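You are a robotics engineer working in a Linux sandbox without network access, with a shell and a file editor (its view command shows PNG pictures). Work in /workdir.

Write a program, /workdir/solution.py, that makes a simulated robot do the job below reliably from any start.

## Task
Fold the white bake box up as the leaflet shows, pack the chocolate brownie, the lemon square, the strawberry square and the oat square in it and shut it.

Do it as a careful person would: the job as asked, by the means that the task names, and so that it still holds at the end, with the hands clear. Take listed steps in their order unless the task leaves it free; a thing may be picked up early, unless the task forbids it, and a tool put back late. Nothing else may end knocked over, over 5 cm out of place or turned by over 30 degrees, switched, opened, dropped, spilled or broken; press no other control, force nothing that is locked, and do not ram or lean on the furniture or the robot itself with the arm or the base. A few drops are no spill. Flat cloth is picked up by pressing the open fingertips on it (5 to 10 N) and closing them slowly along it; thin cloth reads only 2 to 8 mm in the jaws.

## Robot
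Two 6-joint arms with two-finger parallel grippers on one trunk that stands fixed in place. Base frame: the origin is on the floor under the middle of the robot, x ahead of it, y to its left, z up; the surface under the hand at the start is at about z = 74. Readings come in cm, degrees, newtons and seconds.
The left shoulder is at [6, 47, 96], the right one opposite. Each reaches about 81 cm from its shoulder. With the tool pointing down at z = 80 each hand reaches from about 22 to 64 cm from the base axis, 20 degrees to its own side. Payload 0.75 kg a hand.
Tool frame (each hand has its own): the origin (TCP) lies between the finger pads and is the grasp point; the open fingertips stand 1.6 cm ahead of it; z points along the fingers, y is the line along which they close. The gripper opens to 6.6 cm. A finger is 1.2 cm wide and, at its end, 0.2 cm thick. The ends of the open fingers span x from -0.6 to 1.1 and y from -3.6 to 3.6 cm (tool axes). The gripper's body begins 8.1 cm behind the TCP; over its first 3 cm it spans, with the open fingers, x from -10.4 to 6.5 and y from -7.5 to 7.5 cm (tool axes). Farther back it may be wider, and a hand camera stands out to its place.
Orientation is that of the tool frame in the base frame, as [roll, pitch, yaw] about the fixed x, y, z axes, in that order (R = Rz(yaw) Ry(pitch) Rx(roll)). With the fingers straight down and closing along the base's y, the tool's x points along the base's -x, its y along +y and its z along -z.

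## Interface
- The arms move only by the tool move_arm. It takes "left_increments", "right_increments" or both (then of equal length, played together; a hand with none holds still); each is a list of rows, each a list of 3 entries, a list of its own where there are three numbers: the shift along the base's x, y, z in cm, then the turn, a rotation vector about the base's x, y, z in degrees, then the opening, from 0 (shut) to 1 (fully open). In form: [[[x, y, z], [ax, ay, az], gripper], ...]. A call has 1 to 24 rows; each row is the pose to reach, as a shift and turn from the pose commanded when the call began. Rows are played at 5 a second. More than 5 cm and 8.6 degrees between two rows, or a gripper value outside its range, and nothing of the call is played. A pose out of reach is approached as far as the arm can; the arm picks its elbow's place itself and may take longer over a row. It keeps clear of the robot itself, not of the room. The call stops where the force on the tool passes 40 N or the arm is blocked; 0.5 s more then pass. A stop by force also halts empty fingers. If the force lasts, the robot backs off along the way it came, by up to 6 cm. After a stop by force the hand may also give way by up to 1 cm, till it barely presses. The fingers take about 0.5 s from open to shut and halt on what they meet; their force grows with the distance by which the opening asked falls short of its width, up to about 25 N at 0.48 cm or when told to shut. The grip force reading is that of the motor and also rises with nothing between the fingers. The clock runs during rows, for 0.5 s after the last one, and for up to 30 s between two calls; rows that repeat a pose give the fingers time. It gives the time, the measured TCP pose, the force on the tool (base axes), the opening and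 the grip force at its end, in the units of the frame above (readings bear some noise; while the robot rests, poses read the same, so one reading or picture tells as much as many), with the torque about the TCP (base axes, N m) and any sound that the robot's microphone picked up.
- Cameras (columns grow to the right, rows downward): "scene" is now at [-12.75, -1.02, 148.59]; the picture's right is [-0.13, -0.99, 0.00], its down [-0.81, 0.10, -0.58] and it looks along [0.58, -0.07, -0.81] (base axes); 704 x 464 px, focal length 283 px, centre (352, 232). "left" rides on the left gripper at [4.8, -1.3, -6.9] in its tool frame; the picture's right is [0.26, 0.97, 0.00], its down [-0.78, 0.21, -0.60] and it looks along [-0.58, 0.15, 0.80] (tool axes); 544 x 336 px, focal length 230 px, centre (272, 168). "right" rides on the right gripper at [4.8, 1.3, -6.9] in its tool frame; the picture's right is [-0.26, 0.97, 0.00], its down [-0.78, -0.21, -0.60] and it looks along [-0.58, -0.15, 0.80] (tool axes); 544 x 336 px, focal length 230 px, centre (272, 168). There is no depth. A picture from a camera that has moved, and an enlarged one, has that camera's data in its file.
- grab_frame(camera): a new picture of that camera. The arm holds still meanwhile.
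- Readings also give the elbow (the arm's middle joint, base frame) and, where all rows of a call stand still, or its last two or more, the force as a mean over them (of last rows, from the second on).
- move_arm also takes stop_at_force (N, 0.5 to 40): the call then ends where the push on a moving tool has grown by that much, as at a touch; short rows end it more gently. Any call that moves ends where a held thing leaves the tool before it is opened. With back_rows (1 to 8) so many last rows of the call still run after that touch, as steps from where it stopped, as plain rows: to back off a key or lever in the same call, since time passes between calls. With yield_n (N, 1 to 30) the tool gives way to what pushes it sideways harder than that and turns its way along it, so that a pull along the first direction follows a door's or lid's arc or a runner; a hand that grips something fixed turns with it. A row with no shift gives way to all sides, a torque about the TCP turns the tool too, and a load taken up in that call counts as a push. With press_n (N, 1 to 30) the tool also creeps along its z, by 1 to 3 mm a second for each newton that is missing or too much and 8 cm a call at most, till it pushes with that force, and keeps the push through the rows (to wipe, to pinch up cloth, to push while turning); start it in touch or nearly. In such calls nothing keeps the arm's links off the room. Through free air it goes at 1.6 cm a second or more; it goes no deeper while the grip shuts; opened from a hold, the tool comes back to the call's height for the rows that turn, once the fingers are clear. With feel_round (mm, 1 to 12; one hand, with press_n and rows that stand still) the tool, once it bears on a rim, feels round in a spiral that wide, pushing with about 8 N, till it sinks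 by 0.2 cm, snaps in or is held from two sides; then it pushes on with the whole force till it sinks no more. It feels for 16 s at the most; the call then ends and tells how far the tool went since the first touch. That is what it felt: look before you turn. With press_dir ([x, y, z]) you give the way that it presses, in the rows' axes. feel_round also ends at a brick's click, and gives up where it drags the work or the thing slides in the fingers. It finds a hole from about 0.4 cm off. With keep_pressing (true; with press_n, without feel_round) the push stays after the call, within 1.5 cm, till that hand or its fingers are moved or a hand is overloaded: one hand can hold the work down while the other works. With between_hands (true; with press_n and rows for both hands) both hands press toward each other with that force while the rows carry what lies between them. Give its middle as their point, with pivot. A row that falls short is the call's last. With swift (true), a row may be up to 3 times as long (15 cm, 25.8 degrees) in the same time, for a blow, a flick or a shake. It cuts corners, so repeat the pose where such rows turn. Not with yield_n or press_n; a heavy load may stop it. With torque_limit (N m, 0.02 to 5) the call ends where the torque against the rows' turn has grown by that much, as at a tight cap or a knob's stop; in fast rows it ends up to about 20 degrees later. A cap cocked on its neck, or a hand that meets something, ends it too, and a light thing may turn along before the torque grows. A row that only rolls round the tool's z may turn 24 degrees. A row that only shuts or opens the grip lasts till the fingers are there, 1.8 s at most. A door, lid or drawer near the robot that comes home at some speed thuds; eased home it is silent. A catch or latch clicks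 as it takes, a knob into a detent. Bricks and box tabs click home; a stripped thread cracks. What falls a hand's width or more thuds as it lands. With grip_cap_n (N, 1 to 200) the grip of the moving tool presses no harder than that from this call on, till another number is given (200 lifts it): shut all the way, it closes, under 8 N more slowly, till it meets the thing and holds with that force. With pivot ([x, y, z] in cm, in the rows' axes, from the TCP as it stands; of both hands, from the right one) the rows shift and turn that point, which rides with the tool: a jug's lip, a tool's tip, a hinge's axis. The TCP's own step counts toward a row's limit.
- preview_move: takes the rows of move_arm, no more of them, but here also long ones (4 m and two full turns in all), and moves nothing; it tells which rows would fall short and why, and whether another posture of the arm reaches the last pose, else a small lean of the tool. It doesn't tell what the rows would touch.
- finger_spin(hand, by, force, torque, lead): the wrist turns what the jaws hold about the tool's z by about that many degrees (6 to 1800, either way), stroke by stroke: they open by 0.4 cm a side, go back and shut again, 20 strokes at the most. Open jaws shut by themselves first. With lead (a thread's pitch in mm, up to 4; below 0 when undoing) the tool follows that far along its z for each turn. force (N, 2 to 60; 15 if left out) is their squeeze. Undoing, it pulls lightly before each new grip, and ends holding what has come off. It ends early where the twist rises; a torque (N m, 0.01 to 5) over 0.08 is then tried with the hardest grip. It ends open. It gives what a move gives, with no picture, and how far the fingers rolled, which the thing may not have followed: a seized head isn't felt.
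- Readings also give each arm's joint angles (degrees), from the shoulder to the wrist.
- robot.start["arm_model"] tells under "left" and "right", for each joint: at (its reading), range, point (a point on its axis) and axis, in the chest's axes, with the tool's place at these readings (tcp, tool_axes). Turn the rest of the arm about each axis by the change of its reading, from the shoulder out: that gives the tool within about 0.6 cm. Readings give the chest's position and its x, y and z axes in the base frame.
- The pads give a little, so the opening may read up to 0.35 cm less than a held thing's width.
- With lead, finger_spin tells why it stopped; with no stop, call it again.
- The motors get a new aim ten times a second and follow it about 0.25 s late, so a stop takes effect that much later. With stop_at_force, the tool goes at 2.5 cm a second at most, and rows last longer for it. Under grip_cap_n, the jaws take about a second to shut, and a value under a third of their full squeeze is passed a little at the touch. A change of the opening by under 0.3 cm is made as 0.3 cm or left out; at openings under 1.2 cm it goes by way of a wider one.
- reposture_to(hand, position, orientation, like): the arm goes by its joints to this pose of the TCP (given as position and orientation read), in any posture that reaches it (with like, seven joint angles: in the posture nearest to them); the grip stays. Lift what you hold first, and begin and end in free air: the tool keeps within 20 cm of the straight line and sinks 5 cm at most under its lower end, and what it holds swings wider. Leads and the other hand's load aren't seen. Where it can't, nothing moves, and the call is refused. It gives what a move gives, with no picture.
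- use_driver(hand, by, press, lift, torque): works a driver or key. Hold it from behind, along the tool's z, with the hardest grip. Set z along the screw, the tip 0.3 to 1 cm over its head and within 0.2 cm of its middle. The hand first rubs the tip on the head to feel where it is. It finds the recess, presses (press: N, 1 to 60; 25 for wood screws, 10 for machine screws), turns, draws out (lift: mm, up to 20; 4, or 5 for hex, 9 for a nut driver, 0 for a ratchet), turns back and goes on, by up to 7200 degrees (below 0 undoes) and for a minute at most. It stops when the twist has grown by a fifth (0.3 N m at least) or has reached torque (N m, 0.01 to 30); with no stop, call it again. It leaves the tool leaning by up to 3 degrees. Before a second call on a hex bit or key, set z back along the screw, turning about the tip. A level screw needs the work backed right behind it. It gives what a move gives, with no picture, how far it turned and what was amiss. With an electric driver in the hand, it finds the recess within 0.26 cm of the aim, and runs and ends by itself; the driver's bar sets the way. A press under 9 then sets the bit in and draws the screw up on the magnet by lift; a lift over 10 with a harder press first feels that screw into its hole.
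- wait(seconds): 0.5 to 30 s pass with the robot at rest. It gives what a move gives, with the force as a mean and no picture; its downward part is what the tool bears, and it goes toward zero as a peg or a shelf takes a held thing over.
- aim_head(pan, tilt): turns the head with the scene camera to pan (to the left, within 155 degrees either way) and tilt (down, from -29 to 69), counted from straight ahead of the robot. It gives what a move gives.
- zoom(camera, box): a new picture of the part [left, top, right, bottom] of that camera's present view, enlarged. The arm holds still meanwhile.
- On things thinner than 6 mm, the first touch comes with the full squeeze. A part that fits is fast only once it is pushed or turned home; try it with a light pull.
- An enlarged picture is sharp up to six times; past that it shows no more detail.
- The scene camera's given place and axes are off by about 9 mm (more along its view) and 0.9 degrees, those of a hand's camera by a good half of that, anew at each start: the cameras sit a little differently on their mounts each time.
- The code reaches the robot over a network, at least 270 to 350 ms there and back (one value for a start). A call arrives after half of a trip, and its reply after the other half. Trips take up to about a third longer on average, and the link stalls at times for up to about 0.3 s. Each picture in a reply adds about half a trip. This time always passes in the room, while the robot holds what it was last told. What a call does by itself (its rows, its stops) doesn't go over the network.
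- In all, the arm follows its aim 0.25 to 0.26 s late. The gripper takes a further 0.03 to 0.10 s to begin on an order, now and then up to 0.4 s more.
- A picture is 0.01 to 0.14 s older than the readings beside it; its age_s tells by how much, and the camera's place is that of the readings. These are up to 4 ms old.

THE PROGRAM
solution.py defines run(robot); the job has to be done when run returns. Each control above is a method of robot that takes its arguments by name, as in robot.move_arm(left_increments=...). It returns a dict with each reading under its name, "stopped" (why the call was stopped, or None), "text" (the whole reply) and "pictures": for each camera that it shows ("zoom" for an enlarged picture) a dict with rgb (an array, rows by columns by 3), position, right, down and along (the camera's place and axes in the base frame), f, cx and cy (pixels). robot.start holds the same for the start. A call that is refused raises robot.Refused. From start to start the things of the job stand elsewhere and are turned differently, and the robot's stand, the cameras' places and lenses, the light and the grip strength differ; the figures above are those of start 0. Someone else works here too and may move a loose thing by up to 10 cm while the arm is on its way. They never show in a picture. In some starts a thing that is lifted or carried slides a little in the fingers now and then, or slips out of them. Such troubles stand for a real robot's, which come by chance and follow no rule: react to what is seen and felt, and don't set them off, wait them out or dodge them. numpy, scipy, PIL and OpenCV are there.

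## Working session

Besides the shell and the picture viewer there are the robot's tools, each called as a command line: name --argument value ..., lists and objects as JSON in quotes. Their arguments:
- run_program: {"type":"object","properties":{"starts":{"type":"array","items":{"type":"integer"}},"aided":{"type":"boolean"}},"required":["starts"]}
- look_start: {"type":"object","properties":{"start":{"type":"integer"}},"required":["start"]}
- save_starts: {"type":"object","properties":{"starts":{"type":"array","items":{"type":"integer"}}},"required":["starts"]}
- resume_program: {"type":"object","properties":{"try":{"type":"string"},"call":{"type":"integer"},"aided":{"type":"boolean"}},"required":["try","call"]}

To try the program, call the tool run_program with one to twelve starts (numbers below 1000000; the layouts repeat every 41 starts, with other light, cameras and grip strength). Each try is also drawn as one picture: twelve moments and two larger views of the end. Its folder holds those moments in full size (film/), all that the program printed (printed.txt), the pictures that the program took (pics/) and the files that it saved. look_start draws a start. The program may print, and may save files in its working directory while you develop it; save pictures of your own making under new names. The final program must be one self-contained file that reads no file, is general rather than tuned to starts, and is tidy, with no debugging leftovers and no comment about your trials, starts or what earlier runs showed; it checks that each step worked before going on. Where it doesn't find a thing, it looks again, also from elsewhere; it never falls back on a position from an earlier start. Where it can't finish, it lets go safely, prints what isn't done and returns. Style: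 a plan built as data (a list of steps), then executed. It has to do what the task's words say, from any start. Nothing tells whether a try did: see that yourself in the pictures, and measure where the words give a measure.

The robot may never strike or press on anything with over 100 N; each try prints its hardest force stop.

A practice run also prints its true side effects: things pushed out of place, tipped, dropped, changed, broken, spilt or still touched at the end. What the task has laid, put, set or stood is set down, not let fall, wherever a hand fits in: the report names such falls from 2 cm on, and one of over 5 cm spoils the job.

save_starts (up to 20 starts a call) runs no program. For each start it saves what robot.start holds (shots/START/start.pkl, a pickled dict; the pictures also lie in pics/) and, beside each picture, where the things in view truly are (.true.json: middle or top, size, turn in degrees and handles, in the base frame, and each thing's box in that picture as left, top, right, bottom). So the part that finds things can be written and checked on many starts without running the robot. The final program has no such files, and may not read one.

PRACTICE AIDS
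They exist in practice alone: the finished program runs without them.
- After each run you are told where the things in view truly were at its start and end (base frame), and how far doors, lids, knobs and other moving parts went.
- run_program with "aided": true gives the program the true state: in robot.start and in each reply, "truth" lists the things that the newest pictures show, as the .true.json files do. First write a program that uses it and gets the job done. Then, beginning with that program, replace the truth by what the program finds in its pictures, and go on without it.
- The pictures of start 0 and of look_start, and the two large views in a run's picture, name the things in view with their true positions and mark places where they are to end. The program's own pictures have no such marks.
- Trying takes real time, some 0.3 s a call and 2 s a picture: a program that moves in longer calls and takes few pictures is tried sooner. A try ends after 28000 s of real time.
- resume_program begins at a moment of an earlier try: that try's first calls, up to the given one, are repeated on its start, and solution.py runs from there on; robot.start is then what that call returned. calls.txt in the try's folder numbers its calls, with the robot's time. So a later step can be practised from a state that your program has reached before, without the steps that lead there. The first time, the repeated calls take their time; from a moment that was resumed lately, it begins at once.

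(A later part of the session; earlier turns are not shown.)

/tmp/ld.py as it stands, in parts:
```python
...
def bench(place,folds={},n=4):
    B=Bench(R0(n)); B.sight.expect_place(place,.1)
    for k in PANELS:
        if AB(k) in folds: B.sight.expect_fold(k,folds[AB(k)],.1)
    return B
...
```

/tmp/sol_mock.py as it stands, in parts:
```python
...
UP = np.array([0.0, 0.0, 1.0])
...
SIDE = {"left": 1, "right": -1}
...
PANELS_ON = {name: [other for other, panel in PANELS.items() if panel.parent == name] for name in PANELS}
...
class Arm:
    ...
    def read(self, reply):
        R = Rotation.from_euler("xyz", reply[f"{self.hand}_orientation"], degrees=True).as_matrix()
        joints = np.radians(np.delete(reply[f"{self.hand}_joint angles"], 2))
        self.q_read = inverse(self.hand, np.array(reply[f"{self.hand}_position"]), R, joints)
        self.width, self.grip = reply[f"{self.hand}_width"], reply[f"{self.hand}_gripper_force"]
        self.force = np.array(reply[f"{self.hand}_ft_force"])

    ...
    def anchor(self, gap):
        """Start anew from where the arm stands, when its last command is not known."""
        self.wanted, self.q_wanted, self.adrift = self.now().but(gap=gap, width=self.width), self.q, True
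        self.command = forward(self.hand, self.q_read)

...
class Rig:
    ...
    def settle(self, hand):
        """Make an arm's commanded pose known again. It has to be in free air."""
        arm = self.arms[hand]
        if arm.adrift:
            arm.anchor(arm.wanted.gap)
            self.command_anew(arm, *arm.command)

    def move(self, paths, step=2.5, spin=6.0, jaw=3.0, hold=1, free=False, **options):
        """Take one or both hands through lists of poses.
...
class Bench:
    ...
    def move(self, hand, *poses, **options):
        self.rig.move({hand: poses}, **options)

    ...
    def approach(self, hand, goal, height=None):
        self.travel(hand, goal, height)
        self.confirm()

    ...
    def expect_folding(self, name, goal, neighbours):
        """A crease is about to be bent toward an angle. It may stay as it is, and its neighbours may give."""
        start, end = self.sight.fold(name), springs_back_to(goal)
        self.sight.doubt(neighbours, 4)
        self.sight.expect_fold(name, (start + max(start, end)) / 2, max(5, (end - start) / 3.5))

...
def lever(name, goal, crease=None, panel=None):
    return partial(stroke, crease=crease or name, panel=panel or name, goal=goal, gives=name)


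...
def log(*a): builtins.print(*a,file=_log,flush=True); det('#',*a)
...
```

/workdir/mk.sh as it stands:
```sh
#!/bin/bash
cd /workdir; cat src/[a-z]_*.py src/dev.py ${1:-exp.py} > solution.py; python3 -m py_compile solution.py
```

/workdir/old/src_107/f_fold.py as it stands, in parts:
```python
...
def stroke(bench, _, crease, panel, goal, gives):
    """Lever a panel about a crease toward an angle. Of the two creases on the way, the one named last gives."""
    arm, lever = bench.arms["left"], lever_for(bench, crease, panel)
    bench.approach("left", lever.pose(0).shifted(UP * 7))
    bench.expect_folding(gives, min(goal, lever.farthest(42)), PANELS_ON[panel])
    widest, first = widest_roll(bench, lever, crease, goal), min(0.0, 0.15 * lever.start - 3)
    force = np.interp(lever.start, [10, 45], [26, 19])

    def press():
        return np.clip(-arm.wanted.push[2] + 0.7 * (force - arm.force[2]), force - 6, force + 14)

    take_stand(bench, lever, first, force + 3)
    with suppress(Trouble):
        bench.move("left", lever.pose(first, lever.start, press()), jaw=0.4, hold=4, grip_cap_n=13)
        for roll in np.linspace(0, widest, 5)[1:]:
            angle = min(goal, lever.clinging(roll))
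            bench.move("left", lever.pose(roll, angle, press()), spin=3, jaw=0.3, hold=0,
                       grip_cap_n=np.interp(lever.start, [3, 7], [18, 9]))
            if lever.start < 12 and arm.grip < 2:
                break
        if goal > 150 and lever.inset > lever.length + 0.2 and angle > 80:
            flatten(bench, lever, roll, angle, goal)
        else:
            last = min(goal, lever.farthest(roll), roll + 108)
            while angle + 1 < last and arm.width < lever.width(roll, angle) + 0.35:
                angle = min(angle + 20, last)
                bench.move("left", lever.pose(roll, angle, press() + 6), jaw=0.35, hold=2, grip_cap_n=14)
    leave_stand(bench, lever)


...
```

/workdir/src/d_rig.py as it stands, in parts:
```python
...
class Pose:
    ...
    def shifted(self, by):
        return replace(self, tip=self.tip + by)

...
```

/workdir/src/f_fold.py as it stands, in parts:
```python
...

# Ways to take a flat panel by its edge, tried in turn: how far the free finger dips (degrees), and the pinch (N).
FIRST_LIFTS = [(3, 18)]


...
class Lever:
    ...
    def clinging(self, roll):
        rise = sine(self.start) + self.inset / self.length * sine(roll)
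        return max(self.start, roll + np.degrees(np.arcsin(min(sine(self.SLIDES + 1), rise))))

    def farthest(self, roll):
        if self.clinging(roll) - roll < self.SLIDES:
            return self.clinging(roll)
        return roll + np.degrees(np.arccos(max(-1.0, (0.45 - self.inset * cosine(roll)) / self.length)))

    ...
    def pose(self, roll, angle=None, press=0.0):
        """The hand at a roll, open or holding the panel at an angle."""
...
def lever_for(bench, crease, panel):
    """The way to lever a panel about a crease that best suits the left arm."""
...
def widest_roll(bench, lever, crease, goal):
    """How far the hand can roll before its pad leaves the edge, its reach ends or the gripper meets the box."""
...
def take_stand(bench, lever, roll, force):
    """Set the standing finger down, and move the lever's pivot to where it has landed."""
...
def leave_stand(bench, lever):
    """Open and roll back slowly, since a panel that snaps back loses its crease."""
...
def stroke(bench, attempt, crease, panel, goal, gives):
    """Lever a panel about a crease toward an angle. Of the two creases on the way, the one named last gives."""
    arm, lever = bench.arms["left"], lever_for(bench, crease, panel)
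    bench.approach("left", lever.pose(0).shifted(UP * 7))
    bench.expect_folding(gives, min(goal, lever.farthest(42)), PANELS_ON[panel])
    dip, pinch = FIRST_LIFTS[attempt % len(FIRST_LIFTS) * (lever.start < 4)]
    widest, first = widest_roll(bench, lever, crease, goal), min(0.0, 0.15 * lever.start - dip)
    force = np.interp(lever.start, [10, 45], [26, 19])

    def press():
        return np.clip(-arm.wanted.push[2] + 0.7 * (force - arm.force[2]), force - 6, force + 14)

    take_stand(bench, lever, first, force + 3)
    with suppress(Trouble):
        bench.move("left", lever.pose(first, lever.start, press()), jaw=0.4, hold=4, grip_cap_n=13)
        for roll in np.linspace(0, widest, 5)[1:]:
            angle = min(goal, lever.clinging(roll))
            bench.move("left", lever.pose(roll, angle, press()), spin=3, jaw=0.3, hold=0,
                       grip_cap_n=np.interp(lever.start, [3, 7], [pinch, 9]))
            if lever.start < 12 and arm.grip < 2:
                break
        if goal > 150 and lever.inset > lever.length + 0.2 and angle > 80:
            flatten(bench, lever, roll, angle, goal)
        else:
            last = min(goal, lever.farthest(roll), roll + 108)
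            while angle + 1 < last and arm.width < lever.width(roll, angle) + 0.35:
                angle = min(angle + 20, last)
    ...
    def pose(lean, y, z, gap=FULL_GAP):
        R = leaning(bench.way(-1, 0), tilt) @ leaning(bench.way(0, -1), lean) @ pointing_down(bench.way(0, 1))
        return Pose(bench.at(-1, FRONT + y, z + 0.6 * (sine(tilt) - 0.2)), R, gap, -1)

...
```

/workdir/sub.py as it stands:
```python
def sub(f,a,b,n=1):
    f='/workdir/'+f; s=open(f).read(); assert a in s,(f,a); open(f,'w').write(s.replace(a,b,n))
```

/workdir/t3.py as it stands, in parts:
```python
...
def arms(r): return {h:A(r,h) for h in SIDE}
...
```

```bash
cd /workdir; grep -E '==|take_stand|stroke|see|!!' runs/108_start25/detail.txt | cut -c1-125
```

```text
# == 15 turn the left lid wing in call 535 t5
#   543 see 0.91 at 39.5,14.9,1 box -0.6,0.5,0.6 fw=91 wt=83(80?) iw=97(99?) ls=89 lfe=87(90?) lbe=90 rs=88 rfe=87(90?) rbe=9
547 take_stand L -5.9,23.3,1.1 e -0.3,0.1,0.0 w6.60 g0 F-2,1,2 box -0.6,0.5,0.6 
#   !! 550 stopped in row 7 (left hand): the force on the tool passed its limit at 42 N (the readings are from after the 
550 take_stand L -8.9,23.2,0.5 e 0.0,0.0,0.0 w6.58 g0 F0,-0,6 box -0.6,0.5,0.6 
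#   556 see 0.91  box -0.6,0.5,0.6
560 take_stand L -6.0,23.3,1.0 e -0.3,0.1,-0.1 w6.60 g0 F-3,1,1 box -0.6,0.5,0.6 
#   !! 563 stopped in row 7 (left hand): the force on the tool passed its limit at 41 N (the readings are from after the 
563 take_stand L -8.8,23.2,0.5 e 0.0,0.0,0.0 w6.60 g0 F0,-0,6 box -0.6,0.5,0.6 
#   569 see 0.91  box -0.6,0.5,0.6
573 take_stand L -6.0,23.4,1.1 e -0.4,0.2,0.0 w6.60 g0 F-1,0,3 box -0.6,0.5,0.6 
575 take_stand L -5.7,23.2,0.5 e -0.0,0.0,0.2 w6.54 g0 F0,-1,30 box -0.6,0.5,0.6 
576 stroke L -5.9,23.2,0.5 e -0.2,-0.0,0.2 w6.05 g14 F-7,-3,27 box -0.7,0.5,0.6 
577 stroke L -7.3,23.3,0.5 e 0.0,0.1,-0.2 w2.72 g1 F4,2,12 box -1.1,0.7,1.6 llw=2
#   582 see 0.91 at 40.4,15.0,2 box -0.6,0.5,0.3 llw=2
586 take_stand L -6.1,23.4,1.0 e -0.5,0.2,-0.1 w6.60 g0 F-1,1,1 box -0.6,0.5,0.3 
588 take_stand L -5.8,23.4,0.5 e -0.2,0.1,0.2 w6.56 g0 F-5,1,27 box -0.6,0.5,0.3 
589 stroke L -5.9,23.3,0.5 e -0.1,-0.0,0.2 w5.95 g15 F-5,-1,27 box -0.6,0.5,0.3 
590 stroke L -7.3,23.3,0.5 e -0.1,-0.0,-0.1 w3.33 g0 F-0,-1,16 box -0.6,0.4,0.3 llw=3
#   595 see 0.92 at 41.7,14.9,1 box -0.5,0.5,0.1
#   603 see 0.91 at 40.0,14.9,1 box -0.6,0.5,0.1
607 take_stand L -6.0,23.3,1.0 e -0.3,0.0,-0.1 w6.60 g0 F-1,-0,1 box -0.6,0.5,0.1 
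609 take_stand L -5.6,23.3,0.5 e 0.1,0.1,0.2 w6.58 g0 F-1,0,29 box -0.5,0.5,0.1 
610 stroke L -5.6,23.3,0.5 e 0.0,-0.0,0.2 w6.15 g13 F-3,-1,21 box -0.5,0.5,0.1 
611 stroke L -5.6,23.3,0.5 e 0.0,-0.0,0.1 w6.04 g11 F-2,-0,23 box -0.5,0.5,0.1 llw=23
612 stroke L -5.6,23.3,0.5 e 0.0,-0.0,0.1 w5.80 g10 F-3,-1,25 box -0.5,0.5,0.1 llw=39
613 stroke L -5.7,23.3,0.5 e -0.0,-0.0,0.0 w5.36 g8 F-8,1,30 box -0.5,0.5,0.1 llw=54
614 stroke L -6.2,23.3,0.6 e -0.4,-0.1,-0.1 w4.74 g9 F-12,1,29 box -0.5,0.5,0.1 llw=64
#   619 see 0.91  box -0.5,0.5,0.5 llw=30
# == 16 turn the right lid wing in call 619 t148
623 take_stand L 5.6,23.2,1.0 e -0.1,0.0,-0.1 w6.58 g0 F2,0,5 box -0.5,0.5,0.5 
624 take_stand L 6.0,23.2,0.8 e 0.1,0.0,0.6 w6.27 g0 F-12,2,36 box -0.5,0.5,0.5 
625 stroke L 7.9,23.3,0.6 e 0.9,0.0,0.4 w3.77 g5 F5,-1,14 box -0.5,0.5,0.5 
626 stroke L 8.0,23.3,0.6 e 0.4,0.1,0.1 w2.62 g0 F7,-1,18 box -0.7,0.4,1.5 
#   631 see 0.93 at 39.0,14.5,3 box -0.5,0.5,0.8
635 take_stand L 5.6,23.1,1.1 e -0.1,-0.1,-0.1 w6.60 g0 F2,0,1 box -0.5,0.5,0.8 
#   !! 636 stopped in row 7 (left hand): the force on the tool passed its limit at 43 N (the readings are from after the 
636 take_stand L 8.9,23.1,0.6 e 0.0,0.0,0.0 w6.49 g0 F-2,-0,5 box -0.5,0.5,0.8 
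#   642 see 0.94  box -0.5,0.5,0.8
646 take_stand L 5.6,23.2,1.1 e -0.1,0.0,-0.0 w6.60 g0 F1,0,0 box -0.5,0.5,0.8 
647 take_stand L 5.8,23.2,0.5 e -0.0,0.0,0.3 w6.36 g0 F-10,2,33 box -0.5,0.5,0.8 
648 stroke L 6.2,23.2,0.5 e 0.2,0.0,0.2 w5.66 g11 F2,-0,22 box -0.4,0.5,-0.2 
649 stroke L 7.2,23.2,0.5 e 0.5,-0.0,0.2 w4.33 g20 F7,-2,18 box -0.5,0.4,0.8 rlw=9
650 stroke L 7.5,23.2,0.5 e 0.1,0.0,-0.1 w2.70 g0 F5,-1,20 box -0.6,0.4,0.8 rlw=0
#   655 see 0.94 at 36.9,14.5,4 box -0.5,0.4,0.2
#   663 see 0.95 at 39.4,14.9,1 box -0.5,0.5,0.9 rfe=84(90?)
667 take_stand L 5.6,23.2,1.0 e -0.1,0.0,-0.1 w6.56 g0 F1,-0,2 box -0.5,0.5,0.9 
668 take_stand L 5.8,23.2,0.5 e 0.1,0.0,0.3 w6.34 g0 F-7,2,32 box -0.5,0.5,0.9 
669 stroke L 6.2,23.2,0.5 e 0.2,-0.0,0.2 w5.66 g14 F1,1,25 box -0.4,0.5,-0.1 
670 stroke L 7.2,23.2,0.5 e 0.3,-0.0,0.1 w3.84 g0 F0,-1,20 box -0.6,0.5,0.9 rlw=1
#   675 see 0.93 at 38.6,14.7,3 box -0.5,0.5,0.9
679 take_stand L 5.6,23.2,1.1 e -0.1,-0.0,-0.0 w6.60 g0 F2,-0,2 box -0.5,0.5,0.9 
680 take_stand L 5.8,23.2,0.6 e 0.0,-0.0,0.3 w6.39 g0 F-9,2,29 box -0.5,0.5,0.9 
681 stroke L 6.2,23.2,0.5 e 0.3,0.0,0.2 w5.64 g14 F2,1,27 box -0.4,0.5,-0.1 
682 stroke L 6.2,23.2,0.5 e 0.3,0.0,0.2 w5.61 g12 F5,-1,19 box -0.4,0.5,-0.1 rlw=11
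683 stroke L 6.2,23.2,0.5 e 0.2,0.0,0.2 w5.58 g11 F6,-1,21 box -0.4,0.5,-0.1 rlw=17
684 stroke L 6.2,23.2,0.5 e 0.2,0.0,0.1 w5.53 g9 F6,-2,25 box -0.4,0.5,-0.1 rlw=23
685 stroke L 6.2,23.2,0.6 e 0.2,0.0,0.2 w5.44 g10 F6,1,26 box -0.4,0.5,-0.1 rlw=30
#   690 see 0.93 at 38.4,14.6,4 box -0.5,0.5,0.2 rlw=10
# == stop 17 call 690
```

```bash
cd /workdir && cat > e.py <<'EOF'
from sub import sub
sub('src/f_fold.py','''    dip, pinch = FIRST_LIFTS[attempt % len(FIRST_LIFTS) * (lever.start < 4)]
    widest, first = widest_roll(bench, lever, crease, goal), min(0.0, 0.15 * lever.start - dip)
''','''    widest, first = widest_roll(bench, lever, crease, goal), min(0.0, 0.15 * lever.start - 3)
    pinch = np.interp(lever.start, [3, 7], [FLAT_PINCHES[attempt % len(FLAT_PINCHES)], 9])
''')
sub('src/f_fold.py','''            bench.move("left", lever.pose(roll, angle, press()), spin=3, jaw=0.3, hold=0,
                       grip_cap_n=np.interp(lever.start, [3, 7], [pinch, 9]))''','''            bench.move("left", lever.pose(roll, angle, press()), spin=3, jaw=0.3, hold=0, grip_cap_n=pinch)''')
sub('src/f_fold.py','''# Ways to take a flat panel by its edge, tried in turn: how far the free finger dips (degrees), and the pinch (N).
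FIRST_LIFTS = [(3, 18)]
''','''# Tried in turn on a flat panel: its edge slides off the pad if the pinch (N) is too light, and under it if too hard.
FLAT_PINCHES = (18, 12, 15, 10)
''')
EOF
python e.py
cat > exp.py <<'EOF'
RESUME=('107_start25',15); STOP=17
_restore=restore
def restore(B,path):
    _restore(B,path); B.holding=None
    for a in B.arms.values(): a.read(B.rig.robot.start); a.anchor(6.6)
    for h in SIDE: B.rig.settle(h)
FLAT_PINCHES=(12,12,15,10)
_mp=make_plan
def make_plan():
    P=_mp()
    for s in P[15:17]: s.aim=s.least=8; s.tries=5
    P[15].least=-5
    return P
EOF
./mk.sh
```

```text
(no output)
```

resume_program --try "107_start25" --call 533 --aided true

```text
start 25: the program ran to its end; ended at 1733 s after 153 calls; force stops 1, the hardest at 50 N; side effects: none; picture: runs/109_start25/film.png
truly, at the start (base frame, cm): white bake box middle [38.4, 15.9, 74.1], turned 21.0 degrees; chocolate brownie middle [55.7, -14.7, 76.2], turned 138.0 degrees; white bake box inside top [38.4, 16.0, 74.3], turned 21.0 degrees; lemon square middle [50.4, -21.1, 76.2], turned 131.0 degrees; strawberry square middle [44.1, -26.3, 76.2], turned 137.0 degrees; oat square middle [38.8, -32.7, 76.2], turned 133.0 degrees; white bake box left front ear middle [32.6, 1.5, 74.1], turned to -0.0 degrees (shut 90.0, open 0.0); white bake box front wall middle [42.5, 5.5, 74.1], turned to -0.0 degrees (shut 90.0, open 0.0); white bake box wall top middle [43.5, 2.9, 74.1], turned to -0.0 degrees (shut 90.0, open 0.0); white bake box inner wall middle [44.5, 0.3, 74.1], turned to -0.0 degrees (shut 90.0, open 0.0); white bake box left side middle [28.5, 12.0, 74.1], turned to 0.0 degrees (shut 90.0, open 0.0); white bake box right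 front ear middle [52.4, 9.2, 74.1], turned to -0.0 degrees (shut 90.0, open 0.0); white bake box right side middle [48.3, 19.7, 74.1], turned to -0.0 degrees (shut 90.0, open 0.0); slate board middle [47.2, -23.7, 74.6], turned 135.0 degrees; white bake box left back ear middle [24.5, 22.3, 74.1], turned to 0.0 degrees (shut 90.0, open 0.0); white bake box back wall middle [34.4, 26.2, 74.1], turned to -0.0 degrees (shut 90.0, open 0.0)
truly, at the end (base frame, cm): white bake box middle [39.2, 15.2, 74.2], turned 5.0 degrees; chocolate brownie middle [55.7, -14.7, 76.2], turned 138.0 degrees; white bake box inside top [39.2, 15.4, 74.3], turned 5.0 degrees; lemon square middle [50.4, -21.1, 76.2], turned 131.0 degrees; strawberry square middle [44.1, -26.3, 76.2], turned 137.0 degrees; oat square middle [38.8, -32.7, 76.2], turned 133.0 degrees; white bake box lid flap middle [36.7, 47.0, 74.2], turned to 0.1 degrees (shut 90.0, open 0.0); white bake box left lid wing middle [27.9, 36.4, 74.2], turned to 0.1 degrees (shut 90.0, open 0.0); white bake box lid middle [37.5, 36.9, 74.1], turned to 0.0 degrees (shut 90.0, open 0.0); white bake box right lid wing middle [47.0, 37.9, 74.2], turned to 0.1 degrees (shut 90.0, open 0.0); white bake box left back ear middle [33.1, 23.1, 76.7], turned to 90.1 degrees (shut 90.0, open 0.0)
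truly, parts that move: white bake box left front ear turns from 90 (shut) to 0 (open) degrees: -0 at the start, -0 to 89.6 on the way, 89.6 at the end; white bake box front wall turns from 90 (shut) to 0 (open) degrees: -0 at the start, -0 to -0 on the way, -0 at the end; white bake box wall top turns from 90 (shut) to 0 (open) degrees: -0 at the start, -0 to 79.9 on the way, 79.9 at the end; white bake box inner wall turns from 90 (shut) to 0 (open) degrees: -0 at the start, -0 to 99.2 on the way, 99.2 at the end; white bake box left side turns from 90 (shut) to 0 (open) degrees: 0 at the start, 0 to 88.8 on the way, 88.7 at the end; white bake box right front ear turns from 90 (shut) to 0 (open) degrees: -0 at the start, -0 to -0 on the way, -0 at the end; white bake box right side turns from 90 (shut) to 0 (open) degrees: -0 at the start, -0 to 88.8 on the way, 88.7 at the end; white bake box left back ear turns from 90 (shut) to 0 (open) degrees: 0 at the start, 0 to 90.2 on the way, 90.1 at the end
Stopped at 'turn the right lid wing in': its tries are used up. Not done: turn the right lid wing in; turn the lid flap in; crease the lid; raise the back wall; pack the cakes; shut the lid; press the lid home.
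```

```bash
cd /workdir; grep -E '==|take_stand|stroke|see|!!' runs/109_start25/detail.txt | cut -c1-125
```

```text
# == 15 turn the left lid wing in call 535 t1
#   543 see 0.92 at 39.5,14.9,1 box -0.6,0.5,0.5 fw=90 wt=83(80?) iw=97(99?) ls=89 lfe=87(90?) lbe=90 rs=88 rfe=87(90?) rbe=9
547 take_stand L -5.9,23.3,1.1 e -0.2,0.2,-0.0 w6.60 g0 F-2,2,2 box -0.6,0.5,0.5 
549 take_stand L -5.6,23.3,0.5 e 0.0,0.0,0.2 w6.58 g0 F2,2,29 box -0.4,0.4,0.5 
550 stroke L -5.8,23.2,0.5 e -0.1,-0.0,0.2 w6.05 g13 F-4,-1,22 box -0.6,0.4,0.5 
551 stroke L -6.4,23.2,0.5 e 0.2,-0.0,-0.0 w4.11 g2 F4,1,15 box -1.0,0.5,0.5 
#   556 see 0.91  box -0.5,0.5,0.5
560 take_stand L -6.3,23.4,1.0 e -0.6,0.2,-0.1 w6.58 g0 F-3,1,2 box -0.5,0.5,0.5 
562 take_stand L -5.6,23.3,0.5 e 0.1,0.0,0.2 w6.53 g0 F1,-1,30 box -0.5,0.5,0.5 
#   !! 563 stopped in row 3 (left hand): the force on the tool passed its limit at 50 N (the readings are from after the 
563 stroke L -8.9,23.2,0.3 e 0.0,0.0,0.0 w6.09 g5 F-3,1,9 box -0.6,0.5,0.5 
#   570 see 0.92  box -0.5,0.5,0.6
574 take_stand L -6.0,23.4,1.0 e -0.2,0.2,-0.1 w6.39 g0 F-1,-0,2 box -0.5,0.5,0.6 
576 take_stand L -5.8,23.3,0.5 e 0.0,0.1,0.2 w6.36 g0 F-1,3,29 box -0.5,0.4,0.6 
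577 stroke L -5.9,23.3,0.5 e -0.1,-0.0,0.2 w5.95 g11 F-3,-2,24 box -0.6,0.4,0.6 
578 stroke L -7.0,23.3,0.5 e 0.2,0.0,-0.1 w3.15 g2 F3,-1,12 box -1.1,0.5,1.6 
#   583 see 0.91  box -0.5,0.5,0.3
587 take_stand L -6.1,23.4,0.9 e -0.4,0.2,-0.2 w6.60 g0 F-3,1,2 box -0.5,0.5,0.3 
589 take_stand L -5.6,23.2,0.5 e 0.1,0.0,0.2 w6.53 g0 F3,-0,30 box -0.5,0.5,0.3 
590 stroke L -5.8,23.2,0.5 e -0.2,-0.0,0.2 w6.04 g14 F-6,-2,24 box -0.6,0.5,0.3 
591 stroke L -6.2,23.2,0.5 e 0.2,0.0,-0.0 w4.56 g1 F3,-0,12 box -0.8,0.6,0.3 
#   596 see 0.91  box -0.6,0.5,0.3
600 take_stand L -5.9,23.3,1.0 e -0.2,0.1,-0.1 w6.54 g0 F-2,-1,2 box -0.6,0.5,0.3 
602 take_stand L -5.6,23.2,0.5 e 0.2,-0.0,0.2 w6.43 g0 F3,-1,22 box -0.6,0.5,0.3 
603 stroke L -5.8,23.2,0.5 e -0.2,-0.0,0.2 w6.14 g14 F-4,-0,28 box -0.7,0.5,0.3 
604 stroke L -6.4,23.2,0.5 e 0.2,0.0,-0.0 w4.18 g2 F4,-0,16 box -1.0,0.5,1.3 
#   609 see 0.91  box -0.6,0.5,-0.1
# == 16 turn the right lid wing in call 609 t125
613 take_stand L 5.6,23.3,1.0 e -0.1,0.1,-0.1 w6.60 g0 F2,0,1 box -0.6,0.5,-0.1 
614 take_stand L 5.8,23.3,0.6 e 0.0,0.1,0.3 w6.38 g0 F-10,2,31 box -0.6,0.5,-0.1 
615 stroke L 6.3,23.3,0.5 e 0.3,0.0,0.2 w5.59 g14 F1,0,24 box -0.5,0.6,-0.1 
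616 stroke L 6.3,23.3,0.5 e 0.3,0.0,0.2 w5.56 g13 F4,-1,22 box -0.5,0.6,-0.1 rlw=10
617 stroke L 6.5,23.3,0.5 e -0.4,-0.0,0.0 w3.74 g3 F-8,2,25 box -0.3,0.6,-0.1 rlw=0
618 stroke L 6.8,23.3,0.5 e -0.4,-0.0,-0.2 w2.87 g1 F-4,0,24 box 0.0,0.6,-0.1 
#   623 see 0.91  box -0.5,0.5,0.4
#   631 see 0.91 at 40.1,14.9,2 box -0.5,0.5,0.7
635 take_stand L 5.6,23.2,1.1 e -0.0,0.1,-0.0 w6.60 g0 F2,-0,1 box -0.5,0.5,0.7 
636 take_stand L 5.9,23.3,0.5 e 0.1,0.1,0.3 w6.39 g0 F-9,1,28 box -0.5,0.5,0.7 
637 stroke L 6.4,23.3,0.5 e 0.3,0.0,0.2 w5.59 g11 F-1,1,26 box -0.4,0.5,-0.3 
638 stroke L 6.3,23.3,0.6 e 0.3,0.0,0.2 w5.54 g13 F3,-2,21 box -0.4,0.5,-0.3 rlw=10
639 stroke L 6.5,23.3,0.5 e -0.4,-0.0,-0.0 w3.84 g2 F-7,0,28 box -0.3,0.6,-0.3 rlw=0
640 stroke L 6.8,23.3,0.5 e -0.5,0.0,-0.2 w2.75 g2 F-5,-2,23 box -0.0,0.6,-0.3 
#   645 see 0.91  box -0.6,0.5,0.3
649 take_stand L 5.5,23.2,1.1 e -0.1,0.0,-0.0 w6.60 g0 F1,0,1 box -0.6,0.5,0.3 
650 take_stand L 5.7,23.3,0.6 e -0.0,0.1,0.3 w6.39 g0 F-8,3,28 box -0.6,0.5,0.3 
651 stroke L 6.3,23.3,0.5 e 0.3,0.0,0.3 w5.58 g14 F2,-1,23 box -0.5,0.5,0.3 
652 stroke L 6.3,23.3,0.5 e 0.3,0.0,0.2 w5.53 g13 F4,-1,21 box -0.5,0.5,0.3 rlw=10
653 stroke L 6.3,23.3,0.5 e 0.1,0.0,0.1 w4.98 g0 F3,-0,24 box -0.5,0.5,0.3 rlw=0
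#   658 see 0.91  box -0.5,0.4,0.9
662 take_stand L 5.5,23.3,1.0 e -0.2,0.1,-0.1 w6.60 g0 F1,1,2 box -0.5,0.4,0.9 
663 take_stand L 5.7,23.3,0.5 e -0.0,0.1,0.3 w6.36 g0 F-9,2,30 box -0.5,0.4,0.9 
664 stroke L 6.3,23.3,0.5 e 0.3,-0.0,0.3 w5.56 g11 F3,-1,22 box -0.4,0.5,-0.1 
665 stroke L 6.3,23.3,0.5 e 0.3,0.0,0.2 w5.53 g10 F5,-1,20 box -0.4,0.5,-0.1 rlw=10
666 stroke L 6.3,23.3,0.5 e -0.4,-0.0,0.0 w4.05 g2 F-5,0,26 box -0.4,0.5,-0.1 rlw=0
#   671 see 0.94  box -0.6,0.5,0.4
675 take_stand L 5.4,23.3,1.0 e -0.2,0.1,-0.1 w6.60 g0 F-2,1,1 box -0.6,0.5,0.4 
677 take_stand L 5.9,23.1,0.6 e 0.2,-0.1,0.3 w6.44 g0 F-7,1,26 box -0.6,0.5,0.4 
678 stroke L 6.3,23.1,0.5 e 0.3,0.0,0.3 w5.63 g11 F-3,2,26 box -0.4,0.5,0.4 
679 stroke L 6.3,23.1,0.5 e 0.2,-0.0,0.2 w5.56 g10 F4,-0,22 box -0.4,0.5,0.4 rlw=10
680 stroke L 6.6,23.0,0.5 e -0.6,-0.0,-0.0 w3.21 g2 F-8,2,22 box -0.2,0.5,0.4 rlw=0
681 stroke L 6.8,23.0,0.5 e -0.6,-0.1,-0.2 w2.82 g1 F-5,-0,28 box -0.1,0.5,0.4 
#   686 see 0.94  box -0.5,0.5,1.0
```

```bash
cd /workdir && cat > exp.py <<'EOF'
RESUME=('107_start25',15); STOP=17
_restore=restore
def restore(B,path):
    _restore(B,path); B.holding=None
    for a in B.arms.values(): a.read(B.rig.robot.start); a.anchor(6.6)
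    for h in SIDE: B.rig.settle(h)
VAR=[dict(spin=7,fast=1),dict(spin=7,fast=1,pinch=24),dict(dip=4.5,df=-4),dict(dip=4.5,df=-4,spin=7,fast=1),dict(dip=1.5),dict(pinch=24)]
def stroke(bench, attempt, crease, panel, goal, gives):
    V=dict(dip=3,pinch=18,spin=3,fast=0,df=0); V.update(VAR[attempt%len(VAR)])
    arm, lever = bench.arms["left"], lever_for(bench, crease, panel)
    bench.approach("left", lever.pose(0).shifted(UP * 7))
    bench.expect_folding(gives, min(goal, lever.farthest(42)), PANELS_ON[panel])
    widest, first = widest_roll(bench, lever, crease, goal), min(0.0, 0.15 * lever.start - V['dip'])
    log('VAR',VAR[attempt%len(VAR)],'widest',widest,'skew',lever.skew,'side',lever.side,'start %.1f inset %.2f'%(lever.start,lever.inset))
    force = np.interp(lever.start, [10, 45], [26, 19])
    def press():
        return np.clip(-arm.wanted.push[2] + 0.7 * (force - arm.force[2]), force - 6, force + 14)
    take_stand(bench, lever, first, force + 3+V['df'])
    with suppress(Trouble):
        bench.move("left", lever.pose(first, lever.start, press()), jaw=0.4, hold=4, grip_cap_n=13)
        for roll in np.linspace(0, widest, 5)[1+V['fast']:]:
            angle = min(goal, lever.clinging(roll))
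            bench.move("left", lever.pose(roll, angle, press()), spin=V['spin'], jaw=0.3 if not V['fast'] else 1, hold=0, grip_cap_n=V['pinch'])
            if lever.start < 12 and arm.grip < 2:
                break
    leave_stand(bench, lever)
_mp=make_plan
def make_plan():
    P=_mp()
    for s in P[15:17]: s.aim=s.least=5; s.tries=6
    P[15].least=-5
    return P
EOF
./mk.sh; grep -n "def move" -A48 src/d_rig.py | head -120
```

```text
161:    def move(self, paths, step=2.5, spin=6.0, jaw=3.0, hold=1, free=False, **options):
162-        """Take one or both hands through lists of poses.
163-
164-        A row shifts by at most step, turns by at most spin and changes the opening by at most jaw.
165-        """
166-        arms = [self.arms[hand] for hand in paths]
167-        before, rows = [arm.q for arm in arms], [[(*arm.command, None) for arm in arms]]
168-        for goals in zip(*paths.values()):
169-            starts = [arm.wanted for arm in arms]
170-            count = max(max(np.linalg.norm(a.tcp - b.tcp) / step, angle_between(a.R, b.R) / spin,
171-                            abs(a.opening - b.opening) / jaw, np.linalg.norm(a.push - b.push) / 8, 0.1)
172-                        for a, b in zip(starts, goals))
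173-            for share in np.linspace(0, 1, int(np.ceil(count)) + 1)[1:]:
174-                poses = [a.toward(b, share) for a, b in zip(starts, goals)]
175-                rows += self.split(rows[-1], [(*arm.command_for(pose), pose.gap) for arm, pose in zip(arms, poses)])
176-            for arm, goal in zip(arms, goals):
177-                arm.wanted = goal
178-        rows = rows[1:] + rows[-1:] * hold
179-        while rows:
180-            rows = self.play(arms, rows[:24], options) + rows[24:]
181-        if free:
182-            for arm, q in zip(arms, before):
183-                arm.learn(q)
184-
185-    @staticmethod
186-    def split(last, row):
187-        """Rows that lead on to the given one within the limits of a row."""
188-        count = int(np.ceil(max(max(np.linalg.norm(b[0] - a[0]) / 4.9, angle_between(a[1], b[1]) / 8.4, 0.1)
189-                                for a, b in zip(last, row))))
190-        return [[(a[0] + (b[0] - a[0]) * u, rotation(rotation_vector(b[1] @ a[1].T) * u) @ a[1], b[2])
191-                 for a, b in zip(last, row)] for u in np.linspace(0, 1, count + 1)[1:]]
192-
193-    def play(self, arms, rows, options):
194-        """Play rows. Where the call ends only because the fingers lost touch of a thing, give back the rest."""
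195-        increments = {}
196-        for arm, own in zip(arms, zip(*rows)):
197-            p0, R0 = arm.command
198-            increments[f"{arm.hand}_increments"] = [
199-                [list(p - p0), list(np.degrees(rotation_vector(R @ R0.T))), float(np.clip(gap / FULL_GAP, 0, 1))]
200-                for p, R, gap in own]
201-            arm.command = own[-1][:2]
202-        reply = self.act("move_arm", **increments, **options)
203-        let_loose = re.search(r"row (\d+)[^\n]*held thing left", reply["text"])
204-        if let_loose:
205-            rest = rows[min(int(let_loose[1]), len(rows)) - 1:]
206-            for arm, (p, R, _) in zip(arms, rest[0]):
207-                arm.command = p, R
208-            for arm in self.arms.values():
209-                if not arm.adrift or arm in arms:
```

resume_program --try "107_start25" --call 533 --aided true

```text
start 25: the program ran to its end; ended at 1713 s after 143 calls; force stops 2, the hardest at 41 N; side effects: none; picture: runs/110_start25/film.png
truly, at the start (base frame, cm): white bake box middle [38.4, 15.9, 74.1], turned 21.0 degrees; chocolate brownie middle [55.7, -14.7, 76.2], turned 138.0 degrees; white bake box inside top [38.4, 16.0, 74.3], turned 21.0 degrees; lemon square middle [50.4, -21.1, 76.2], turned 131.0 degrees; strawberry square middle [44.1, -26.3, 76.2], turned 137.0 degrees; oat square middle [38.8, -32.7, 76.2], turned 133.0 degrees; white bake box left front ear middle [32.6, 1.5, 74.1], turned to -0.0 degrees (shut 90.0, open 0.0); white bake box front wall middle [42.5, 5.5, 74.1], turned to -0.0 degrees (shut 90.0, open 0.0); white bake box wall top middle [43.5, 2.9, 74.1], turned to -0.0 degrees (shut 90.0, open 0.0); white bake box inner wall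 middle [44.5, 0.3, 74.1], turned to -0.0 degrees (shut 90.0, open 0.0); white bake box left side middle [28.5, 12.0, 74.1], turned to 0.0 degrees (shut 90.0, open 0.0); white bake box right front ear middle [52.4, 9.2, 74.1], turned to -0.0 degrees (shut 90.0, open 0.0); white bake box right side middle [48.3, 19.7, 74.1], turned to -0.0 degrees (shut 90.0, open 0.0); slate board middle [47.2, -23.7, 74.6], turned 135.0 degrees; white bake box left back ear middle [24.5, 22.3, 74.1], turned to 0.0 degrees (shut 90.0, open 0.0); white bake box back wall middle [34.4, 26.2, 74.1], turned to -0.0 degrees (shut 90.0, open 0.0)
truly, at the end (base frame, cm): white bake box middle [38.6, 14.9, 74.2], turned 5.0 degrees; chocolate brownie middle [55.7, -14.7, 76.2], turned 138.0 degrees; white bake box inside top [38.6, 15.1, 74.3], turned 5.0 degrees; lemon square middle [50.4, -21.1, 76.2], turned 131.0 degrees; strawberry square middle [44.1, -26.3, 76.2], turned 137.0 degrees; oat square middle [38.8, -32.7, 76.2], turned 133.0 degrees; white bake box lid flap middle [35.6, 46.6, 74.2], turned to 0.1 degrees (shut 90.0, open 0.0); white bake box left lid wing middle [26.9, 36.0, 74.3], turned to 4.6 degrees (shut 90.0, open 0.0); white bake box lid middle [36.5, 36.6, 74.1], turned to 0.0 degrees (shut 90.0, open 0.0); white bake box right lid wing middle [46.0, 37.8, 74.4], turned to 6.5 degrees (shut 90.0, open 0.0); white bake box left back ear middle [32.4, 22.7, 76.7], turned to 90.1 degrees (shut 90.0, open 0.0)
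truly, parts that move: white bake box left front ear turns from 90 (shut) to 0 (open) degrees: -0 at the start, -0 to 89.6 on the way, 89.6 at the end; white bake box front wall turns from 90 (shut) to 0 (open) degrees: -0 at the start, -0 to -0 on the way, -0 at the end; white bake box wall top turns from 90 (shut) to 0 (open) degrees: -0 at the start, -0 to 79.9 on the way, 79.9 at the end; white bake box inner wall turns from 90 (shut) to 0 (open) degrees: -0 at the start, -0 to 99.2 on the way, 99.2 at the end; white bake box left side turns from 90 (shut) to 0 (open) degrees: 0 at the start, 0 to 88.8 on the way, 88.7 at the end; white bake box right front ear turns from 90 (shut) to 0 (open) degrees: -0 at the start, -0 to -0 on the way, -0 at the end; white bake box right side turns from 90 (shut) to 0 (open) degrees: -0 at the start, -0 to 88.8 on the way, 88.7 at the end; white bake box left back ear turns from 90 (shut) to 0 (open) degrees: 0 at the start, 0 to 90.2 on the way, 90.1 at the end
turn the left lid wing in: a move ended early (stopped in row 7 (left hand): the force on the tool passed its limit at 41 N (the readings are from after the stop); the commanded pose is now the measured one)
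turn the left lid wing in: a move ended early (stopped in row 7 (left hand): the force on the tool passed its limit at 41 N (the readings are from after the stop); the commanded pose is now the measured one)
```

```bash
cd /workdir; grep -E '==|VAR|stroke|see|!!' runs/110_start25/detail.txt | cut -c1-125
```

```text
# == 15 turn the left lid wing in call 535 t1
#   543 see 0.91 at 39.5,14.9,1 box -0.5,0.5,0.6 fw=91 wt=83(80?) iw=97(99?) ls=89 lfe=87(90?) lbe=90 rs=88 rfe=87(90?) rbe=9
# VAR {'spin': 7, 'fast': 1} widest 42 skew 0 side 1 start 0.0 inset 2.10
550 stroke L -5.8,23.2,0.5 e -0.1,-0.0,0.2 w6.09 g10 F-3,1,23 box -0.6,0.5,0.6 
551 stroke L -7.3,23.3,0.5 e -0.1,0.1,-0.5 w2.53 g0 F-0,-0,6 box -1.1,0.7,1.6 
#   556 see 0.91 at 40.3,14.9,2 box -0.5,0.5,0.8
# VAR {'spin': 7, 'fast': 1, 'pinch': 24} widest 42 skew 0 side 1 start 0.0 inset 2.10
563 stroke L -5.8,23.3,0.5 e -0.2,-0.0,0.2 w6.04 g10 F-7,-0,27 box -0.5,0.5,0.8 
564 stroke L -7.3,23.4,0.5 e -0.1,0.1,-0.5 w2.60 g0 F-1,-0,5 box -0.9,0.7,1.8 
#   569 see 0.91 at 41.1,14.9,2 box -0.6,0.5,0.9
#   577 see 0.91 at 40.2,14.9,2 box -0.5,0.5,0.2
# VAR {'dip': 4.5, 'df': -4} widest 42 skew 0 side 1 start 0.0 inset 2.10
#   !! 583 stopped in row 7 (left hand): the force on the tool passed its limit at 41 N (the readings are from after the 
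#   589 see 0.91  box -0.5,0.5,0.2
# VAR {'dip': 4.5, 'df': -4, 'spin': 7, 'fast': 1} widest 42 skew 0 side 1 start 0.0 inset 2.10
#   !! 595 stopped in row 7 (left hand): the force on the tool passed its limit at 41 N (the readings are from after the 
#   601 see 0.91  box -0.5,0.5,0.2
# VAR {'dip': 1.5} widest 42 skew 0 side 1 start 0.0 inset 2.10
608 stroke L -5.8,23.3,0.5 e -0.1,-0.0,0.2 w6.04 g11 F-3,-1,22 box -0.6,0.5,0.2 
609 stroke L -6.3,23.3,0.5 e 0.2,-0.0,-0.0 w4.33 g1 F3,-0,18 box -0.8,0.6,1.2 llw=1
#   614 see 0.91  box -0.5,0.5,0.8
# VAR {'pinch': 24} widest 42 skew 0 side 1 start 0.6 inset 2.10
621 stroke L -5.7,23.2,0.5 e -0.1,-0.0,0.2 w6.26 g11 F-4,-1,22 box -0.6,0.5,0.8 
622 stroke L -6.8,23.2,0.5 e -0.6,-0.0,0.1 w5.03 g17 F-9,-0,29 box -0.6,0.5,0.8 llw=20
623 stroke L -7.6,23.2,0.5 e -0.5,0.0,-0.5 w2.74 g0 F-4,-1,13 box -0.5,0.5,-0.2 llw=5
#   628 see 0.92 at 42.5,15.0,1 box -0.5,0.6,0.9 llw=4
# == 16 turn the right lid wing in call 628 t183
#   636 see 0.92 at 40.2,14.9,1 box -0.6,0.5,0.6
# VAR {'spin': 7, 'fast': 1} widest 18 skew 0 side -1 start 0.0 inset 2.10
642 stroke L 6.3,23.3,0.5 e 0.3,0.0,0.3 w5.58 g14 F1,-1,26 box -0.5,0.5,0.6 
643 stroke L 6.4,23.3,0.6 e 0.0,0.0,0.1 w4.98 g0 F-0,-0,22 box -0.4,0.5,0.6 
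#   648 see 0.92  box -0.6,0.5,0.3
# VAR {'spin': 7, 'fast': 1, 'pinch': 24} widest 18 skew 0 side -1 start 0.0 inset 2.10
654 stroke L 6.2,23.3,0.5 e 0.2,0.0,0.3 w5.68 g11 F1,0,26 box -0.5,0.5,0.3 
655 stroke L 6.9,23.3,0.5 e -0.4,0.0,-0.0 w2.91 g2 F-7,-1,23 box -0.2,0.5,0.3 
656 stroke L 6.9,23.3,0.5 e -0.5,-0.0,-0.2 w2.62 g1 F-4,0,24 box -0.1,0.5,0.3 
#   661 see 0.91 at 39.9,14.8,3 box -0.5,0.5,0.4
# VAR {'dip': 4.5, 'df': -4} widest 18 skew 0 side -1 start 0.0 inset 2.10
667 stroke L 7.2,23.2,0.5 e 0.6,0.0,0.3 w4.59 g14 F7,-1,18 box -0.5,0.5,0.4 
668 stroke L 7.2,23.2,0.5 e 0.6,0.0,0.2 w4.56 g16 F8,-2,18 box -0.5,0.5,0.4 rlw=9
669 stroke L 7.2,23.2,0.6 e 0.6,0.0,0.1 w4.52 g15 F10,-3,19 box -0.5,0.5,0.4 rlw=14
670 stroke L 7.0,23.2,0.6 e 0.5,0.0,0.1 w4.49 g16 F13,-3,20 box -0.5,0.4,0.4 rlw=19
671 stroke L 6.9,23.2,0.6 e 0.4,0.1,0.0 w4.45 g15 F13,-4,21 box -0.5,0.4,0.4 rlw=24
#   676 see 0.92 at 39.1,14.4,5 box -0.5,0.5,0.1 rlw=6
# == stop 17 call 676
```

```bash
cd /workdir && python - <<'EOF'
s=open('exp.py').read()
s=s.replace("VAR=[dict(spin=7,fast=1),dict(spin=7,fast=1,pinch=24),dict(dip=4.5,df=-4),dict(dip=4.5,df=-4,spin=7,fast=1),dict(dip=1.5),dict(pinch=24)]","VAR=[dict(out=0.6),dict(out=0.6),dict(out=1.1),dict(out=1.1,dip=4.5,df=-4),dict(out=0.6,dip=4.5,df=-4),dict(out=1.1,pinch=24)]")
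s=s.replace("fast=0,df=0)","fast=0,df=0,out=0)")
s=s.replace("""    bench.approach("left", lever.pose(0).shifted(UP * 7))
""","""    lever.inset-=V['out']
    bench.approach("left", lever.pose(0).shifted(UP * 7))
""")
open('exp.py','w').write(s)
EOF
./mk.sh
```

```text
(no output)
```

resume_program --try "107_start25" --call 533 --aided true

```text
start 25: the program ran to its end; ended at 1747 s after 159 calls; force stops 2, the hardest at 44 N; side effects: none; picture: runs/111_start25/film.png
truly, at the start (base frame, cm): white bake box middle [38.4, 15.9, 74.1], turned 21.0 degrees; chocolate brownie middle [55.7, -14.7, 76.2], turned 138.0 degrees; white bake box inside top [38.4, 16.0, 74.3], turned 21.0 degrees; lemon square middle [50.4, -21.1, 76.2], turned 131.0 degrees; strawberry square middle [44.1, -26.3, 76.2], turned 137.0 degrees; oat square middle [38.8, -32.7, 76.2], turned 133.0 degrees; white bake box left front ear middle [32.6, 1.5, 74.1], turned to -0.0 degrees (shut 90.0, open 0.0); white bake box front wall middle [42.5, 5.5, 74.1], turned to -0.0 degrees (shut 90.0, open 0.0); white bake box wall top middle [43.5, 2.9, 74.1], turned to -0.0 degrees (shut 90.0, open 0.0); white bake box inner wall middle [44.5, 0.3, 74.1], turned to -0.0 degrees (shut 90.0, open 0.0); white bake box left side middle [28.5, 12.0, 74.1], turned to 0.0 degrees (shut 90.0, open 0.0); white bake box right front ear middle [52.4, 9.2, 74.1], turned to -0.0 degrees (shut 90.0, open 0.0); white bake box right side middle [48.3, 19.7, 74.1], turned to -0.0 degrees (shut 90.0, open 0.0); slate board middle [47.2, -23.7, 74.6], turned 135.0 degrees; white bake box left back ear middle [24.5, 22.3, 74.1], turned to 0.0 degrees (shut 90.0, open 0.0);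 white bake box back wall middle [34.4, 26.2, 74.1], turned to -0.0 degrees (shut 90.0, open 0.0)
truly, at the end (base frame, cm): white bake box middle [39.4, 15.2, 74.2], turned 4.0 degrees; chocolate brownie middle [55.7, -14.7, 76.2], turned 138.0 degrees; white bake box inside top [39.4, 15.4, 74.3], turned 4.0 degrees; lemon square middle [50.4, -21.1, 76.2], turned 131.0 degrees; strawberry square middle [44.1, -26.3, 76.2], turned 137.0 degrees; oat square middle [38.8, -32.7, 76.2], turned 133.0 degrees; white bake box lid flap middle [37.4, 47.0, 74.2], turned to 0.1 degrees (shut 90.0, open 0.0); white bake box left lid wing middle [28.4, 36.6, 74.3], turned to 5.8 degrees (shut 90.0, open 0.0); white bake box lid middle [38.0, 36.9, 74.1], turned to 0.0 degrees (shut 90.0, open 0.0); white bake box right lid wing middle [47.6, 37.8, 74.4], turned to 8.9 degrees (shut 90.0, open 0.0); white bake box left back ear middle [33.4, 23.2, 76.7], turned to 90.1 degrees (shut 90.0, open 0.0)
truly, parts that move: white bake box left front ear turns from 90 (shut) to 0 (open) degrees: -0 at the start, -0 to 89.6 on the way, 89.6 at the end; white bake box front wall turns from 90 (shut) to 0 (open) degrees: -0 at the start, -0 to -0 on the way, -0 at the end; white bake box wall top turns from 90 (shut) to 0 (open) degrees: -0 at the start, -0 to 79.9 on the way, 79.9 at the end; white bake box inner wall turns from 90 (shut) to 0 (open) degrees: -0 at the start, -0 to 99.2 on the way, 99.2 at the end; white bake box left side turns from 90 (shut) to 0 (open) degrees: 0 at the start, 0 to 88.8 on the way, 88.7 at the end; white bake box right front ear turns from 90 (shut) to 0 (open) degrees: -0 at the start, -0 to -0 on the way, -0 at the end; white bake box right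 side turns from 90 (shut) to 0 (open) degrees: -0 at the start, -0 to 88.8 on the way, 88.7 at the end; white bake box left back ear turns from 90 (shut) to 0 (open) degrees: 0 at the start, 0 to 90.2 on the way, 90.1 at the end
```

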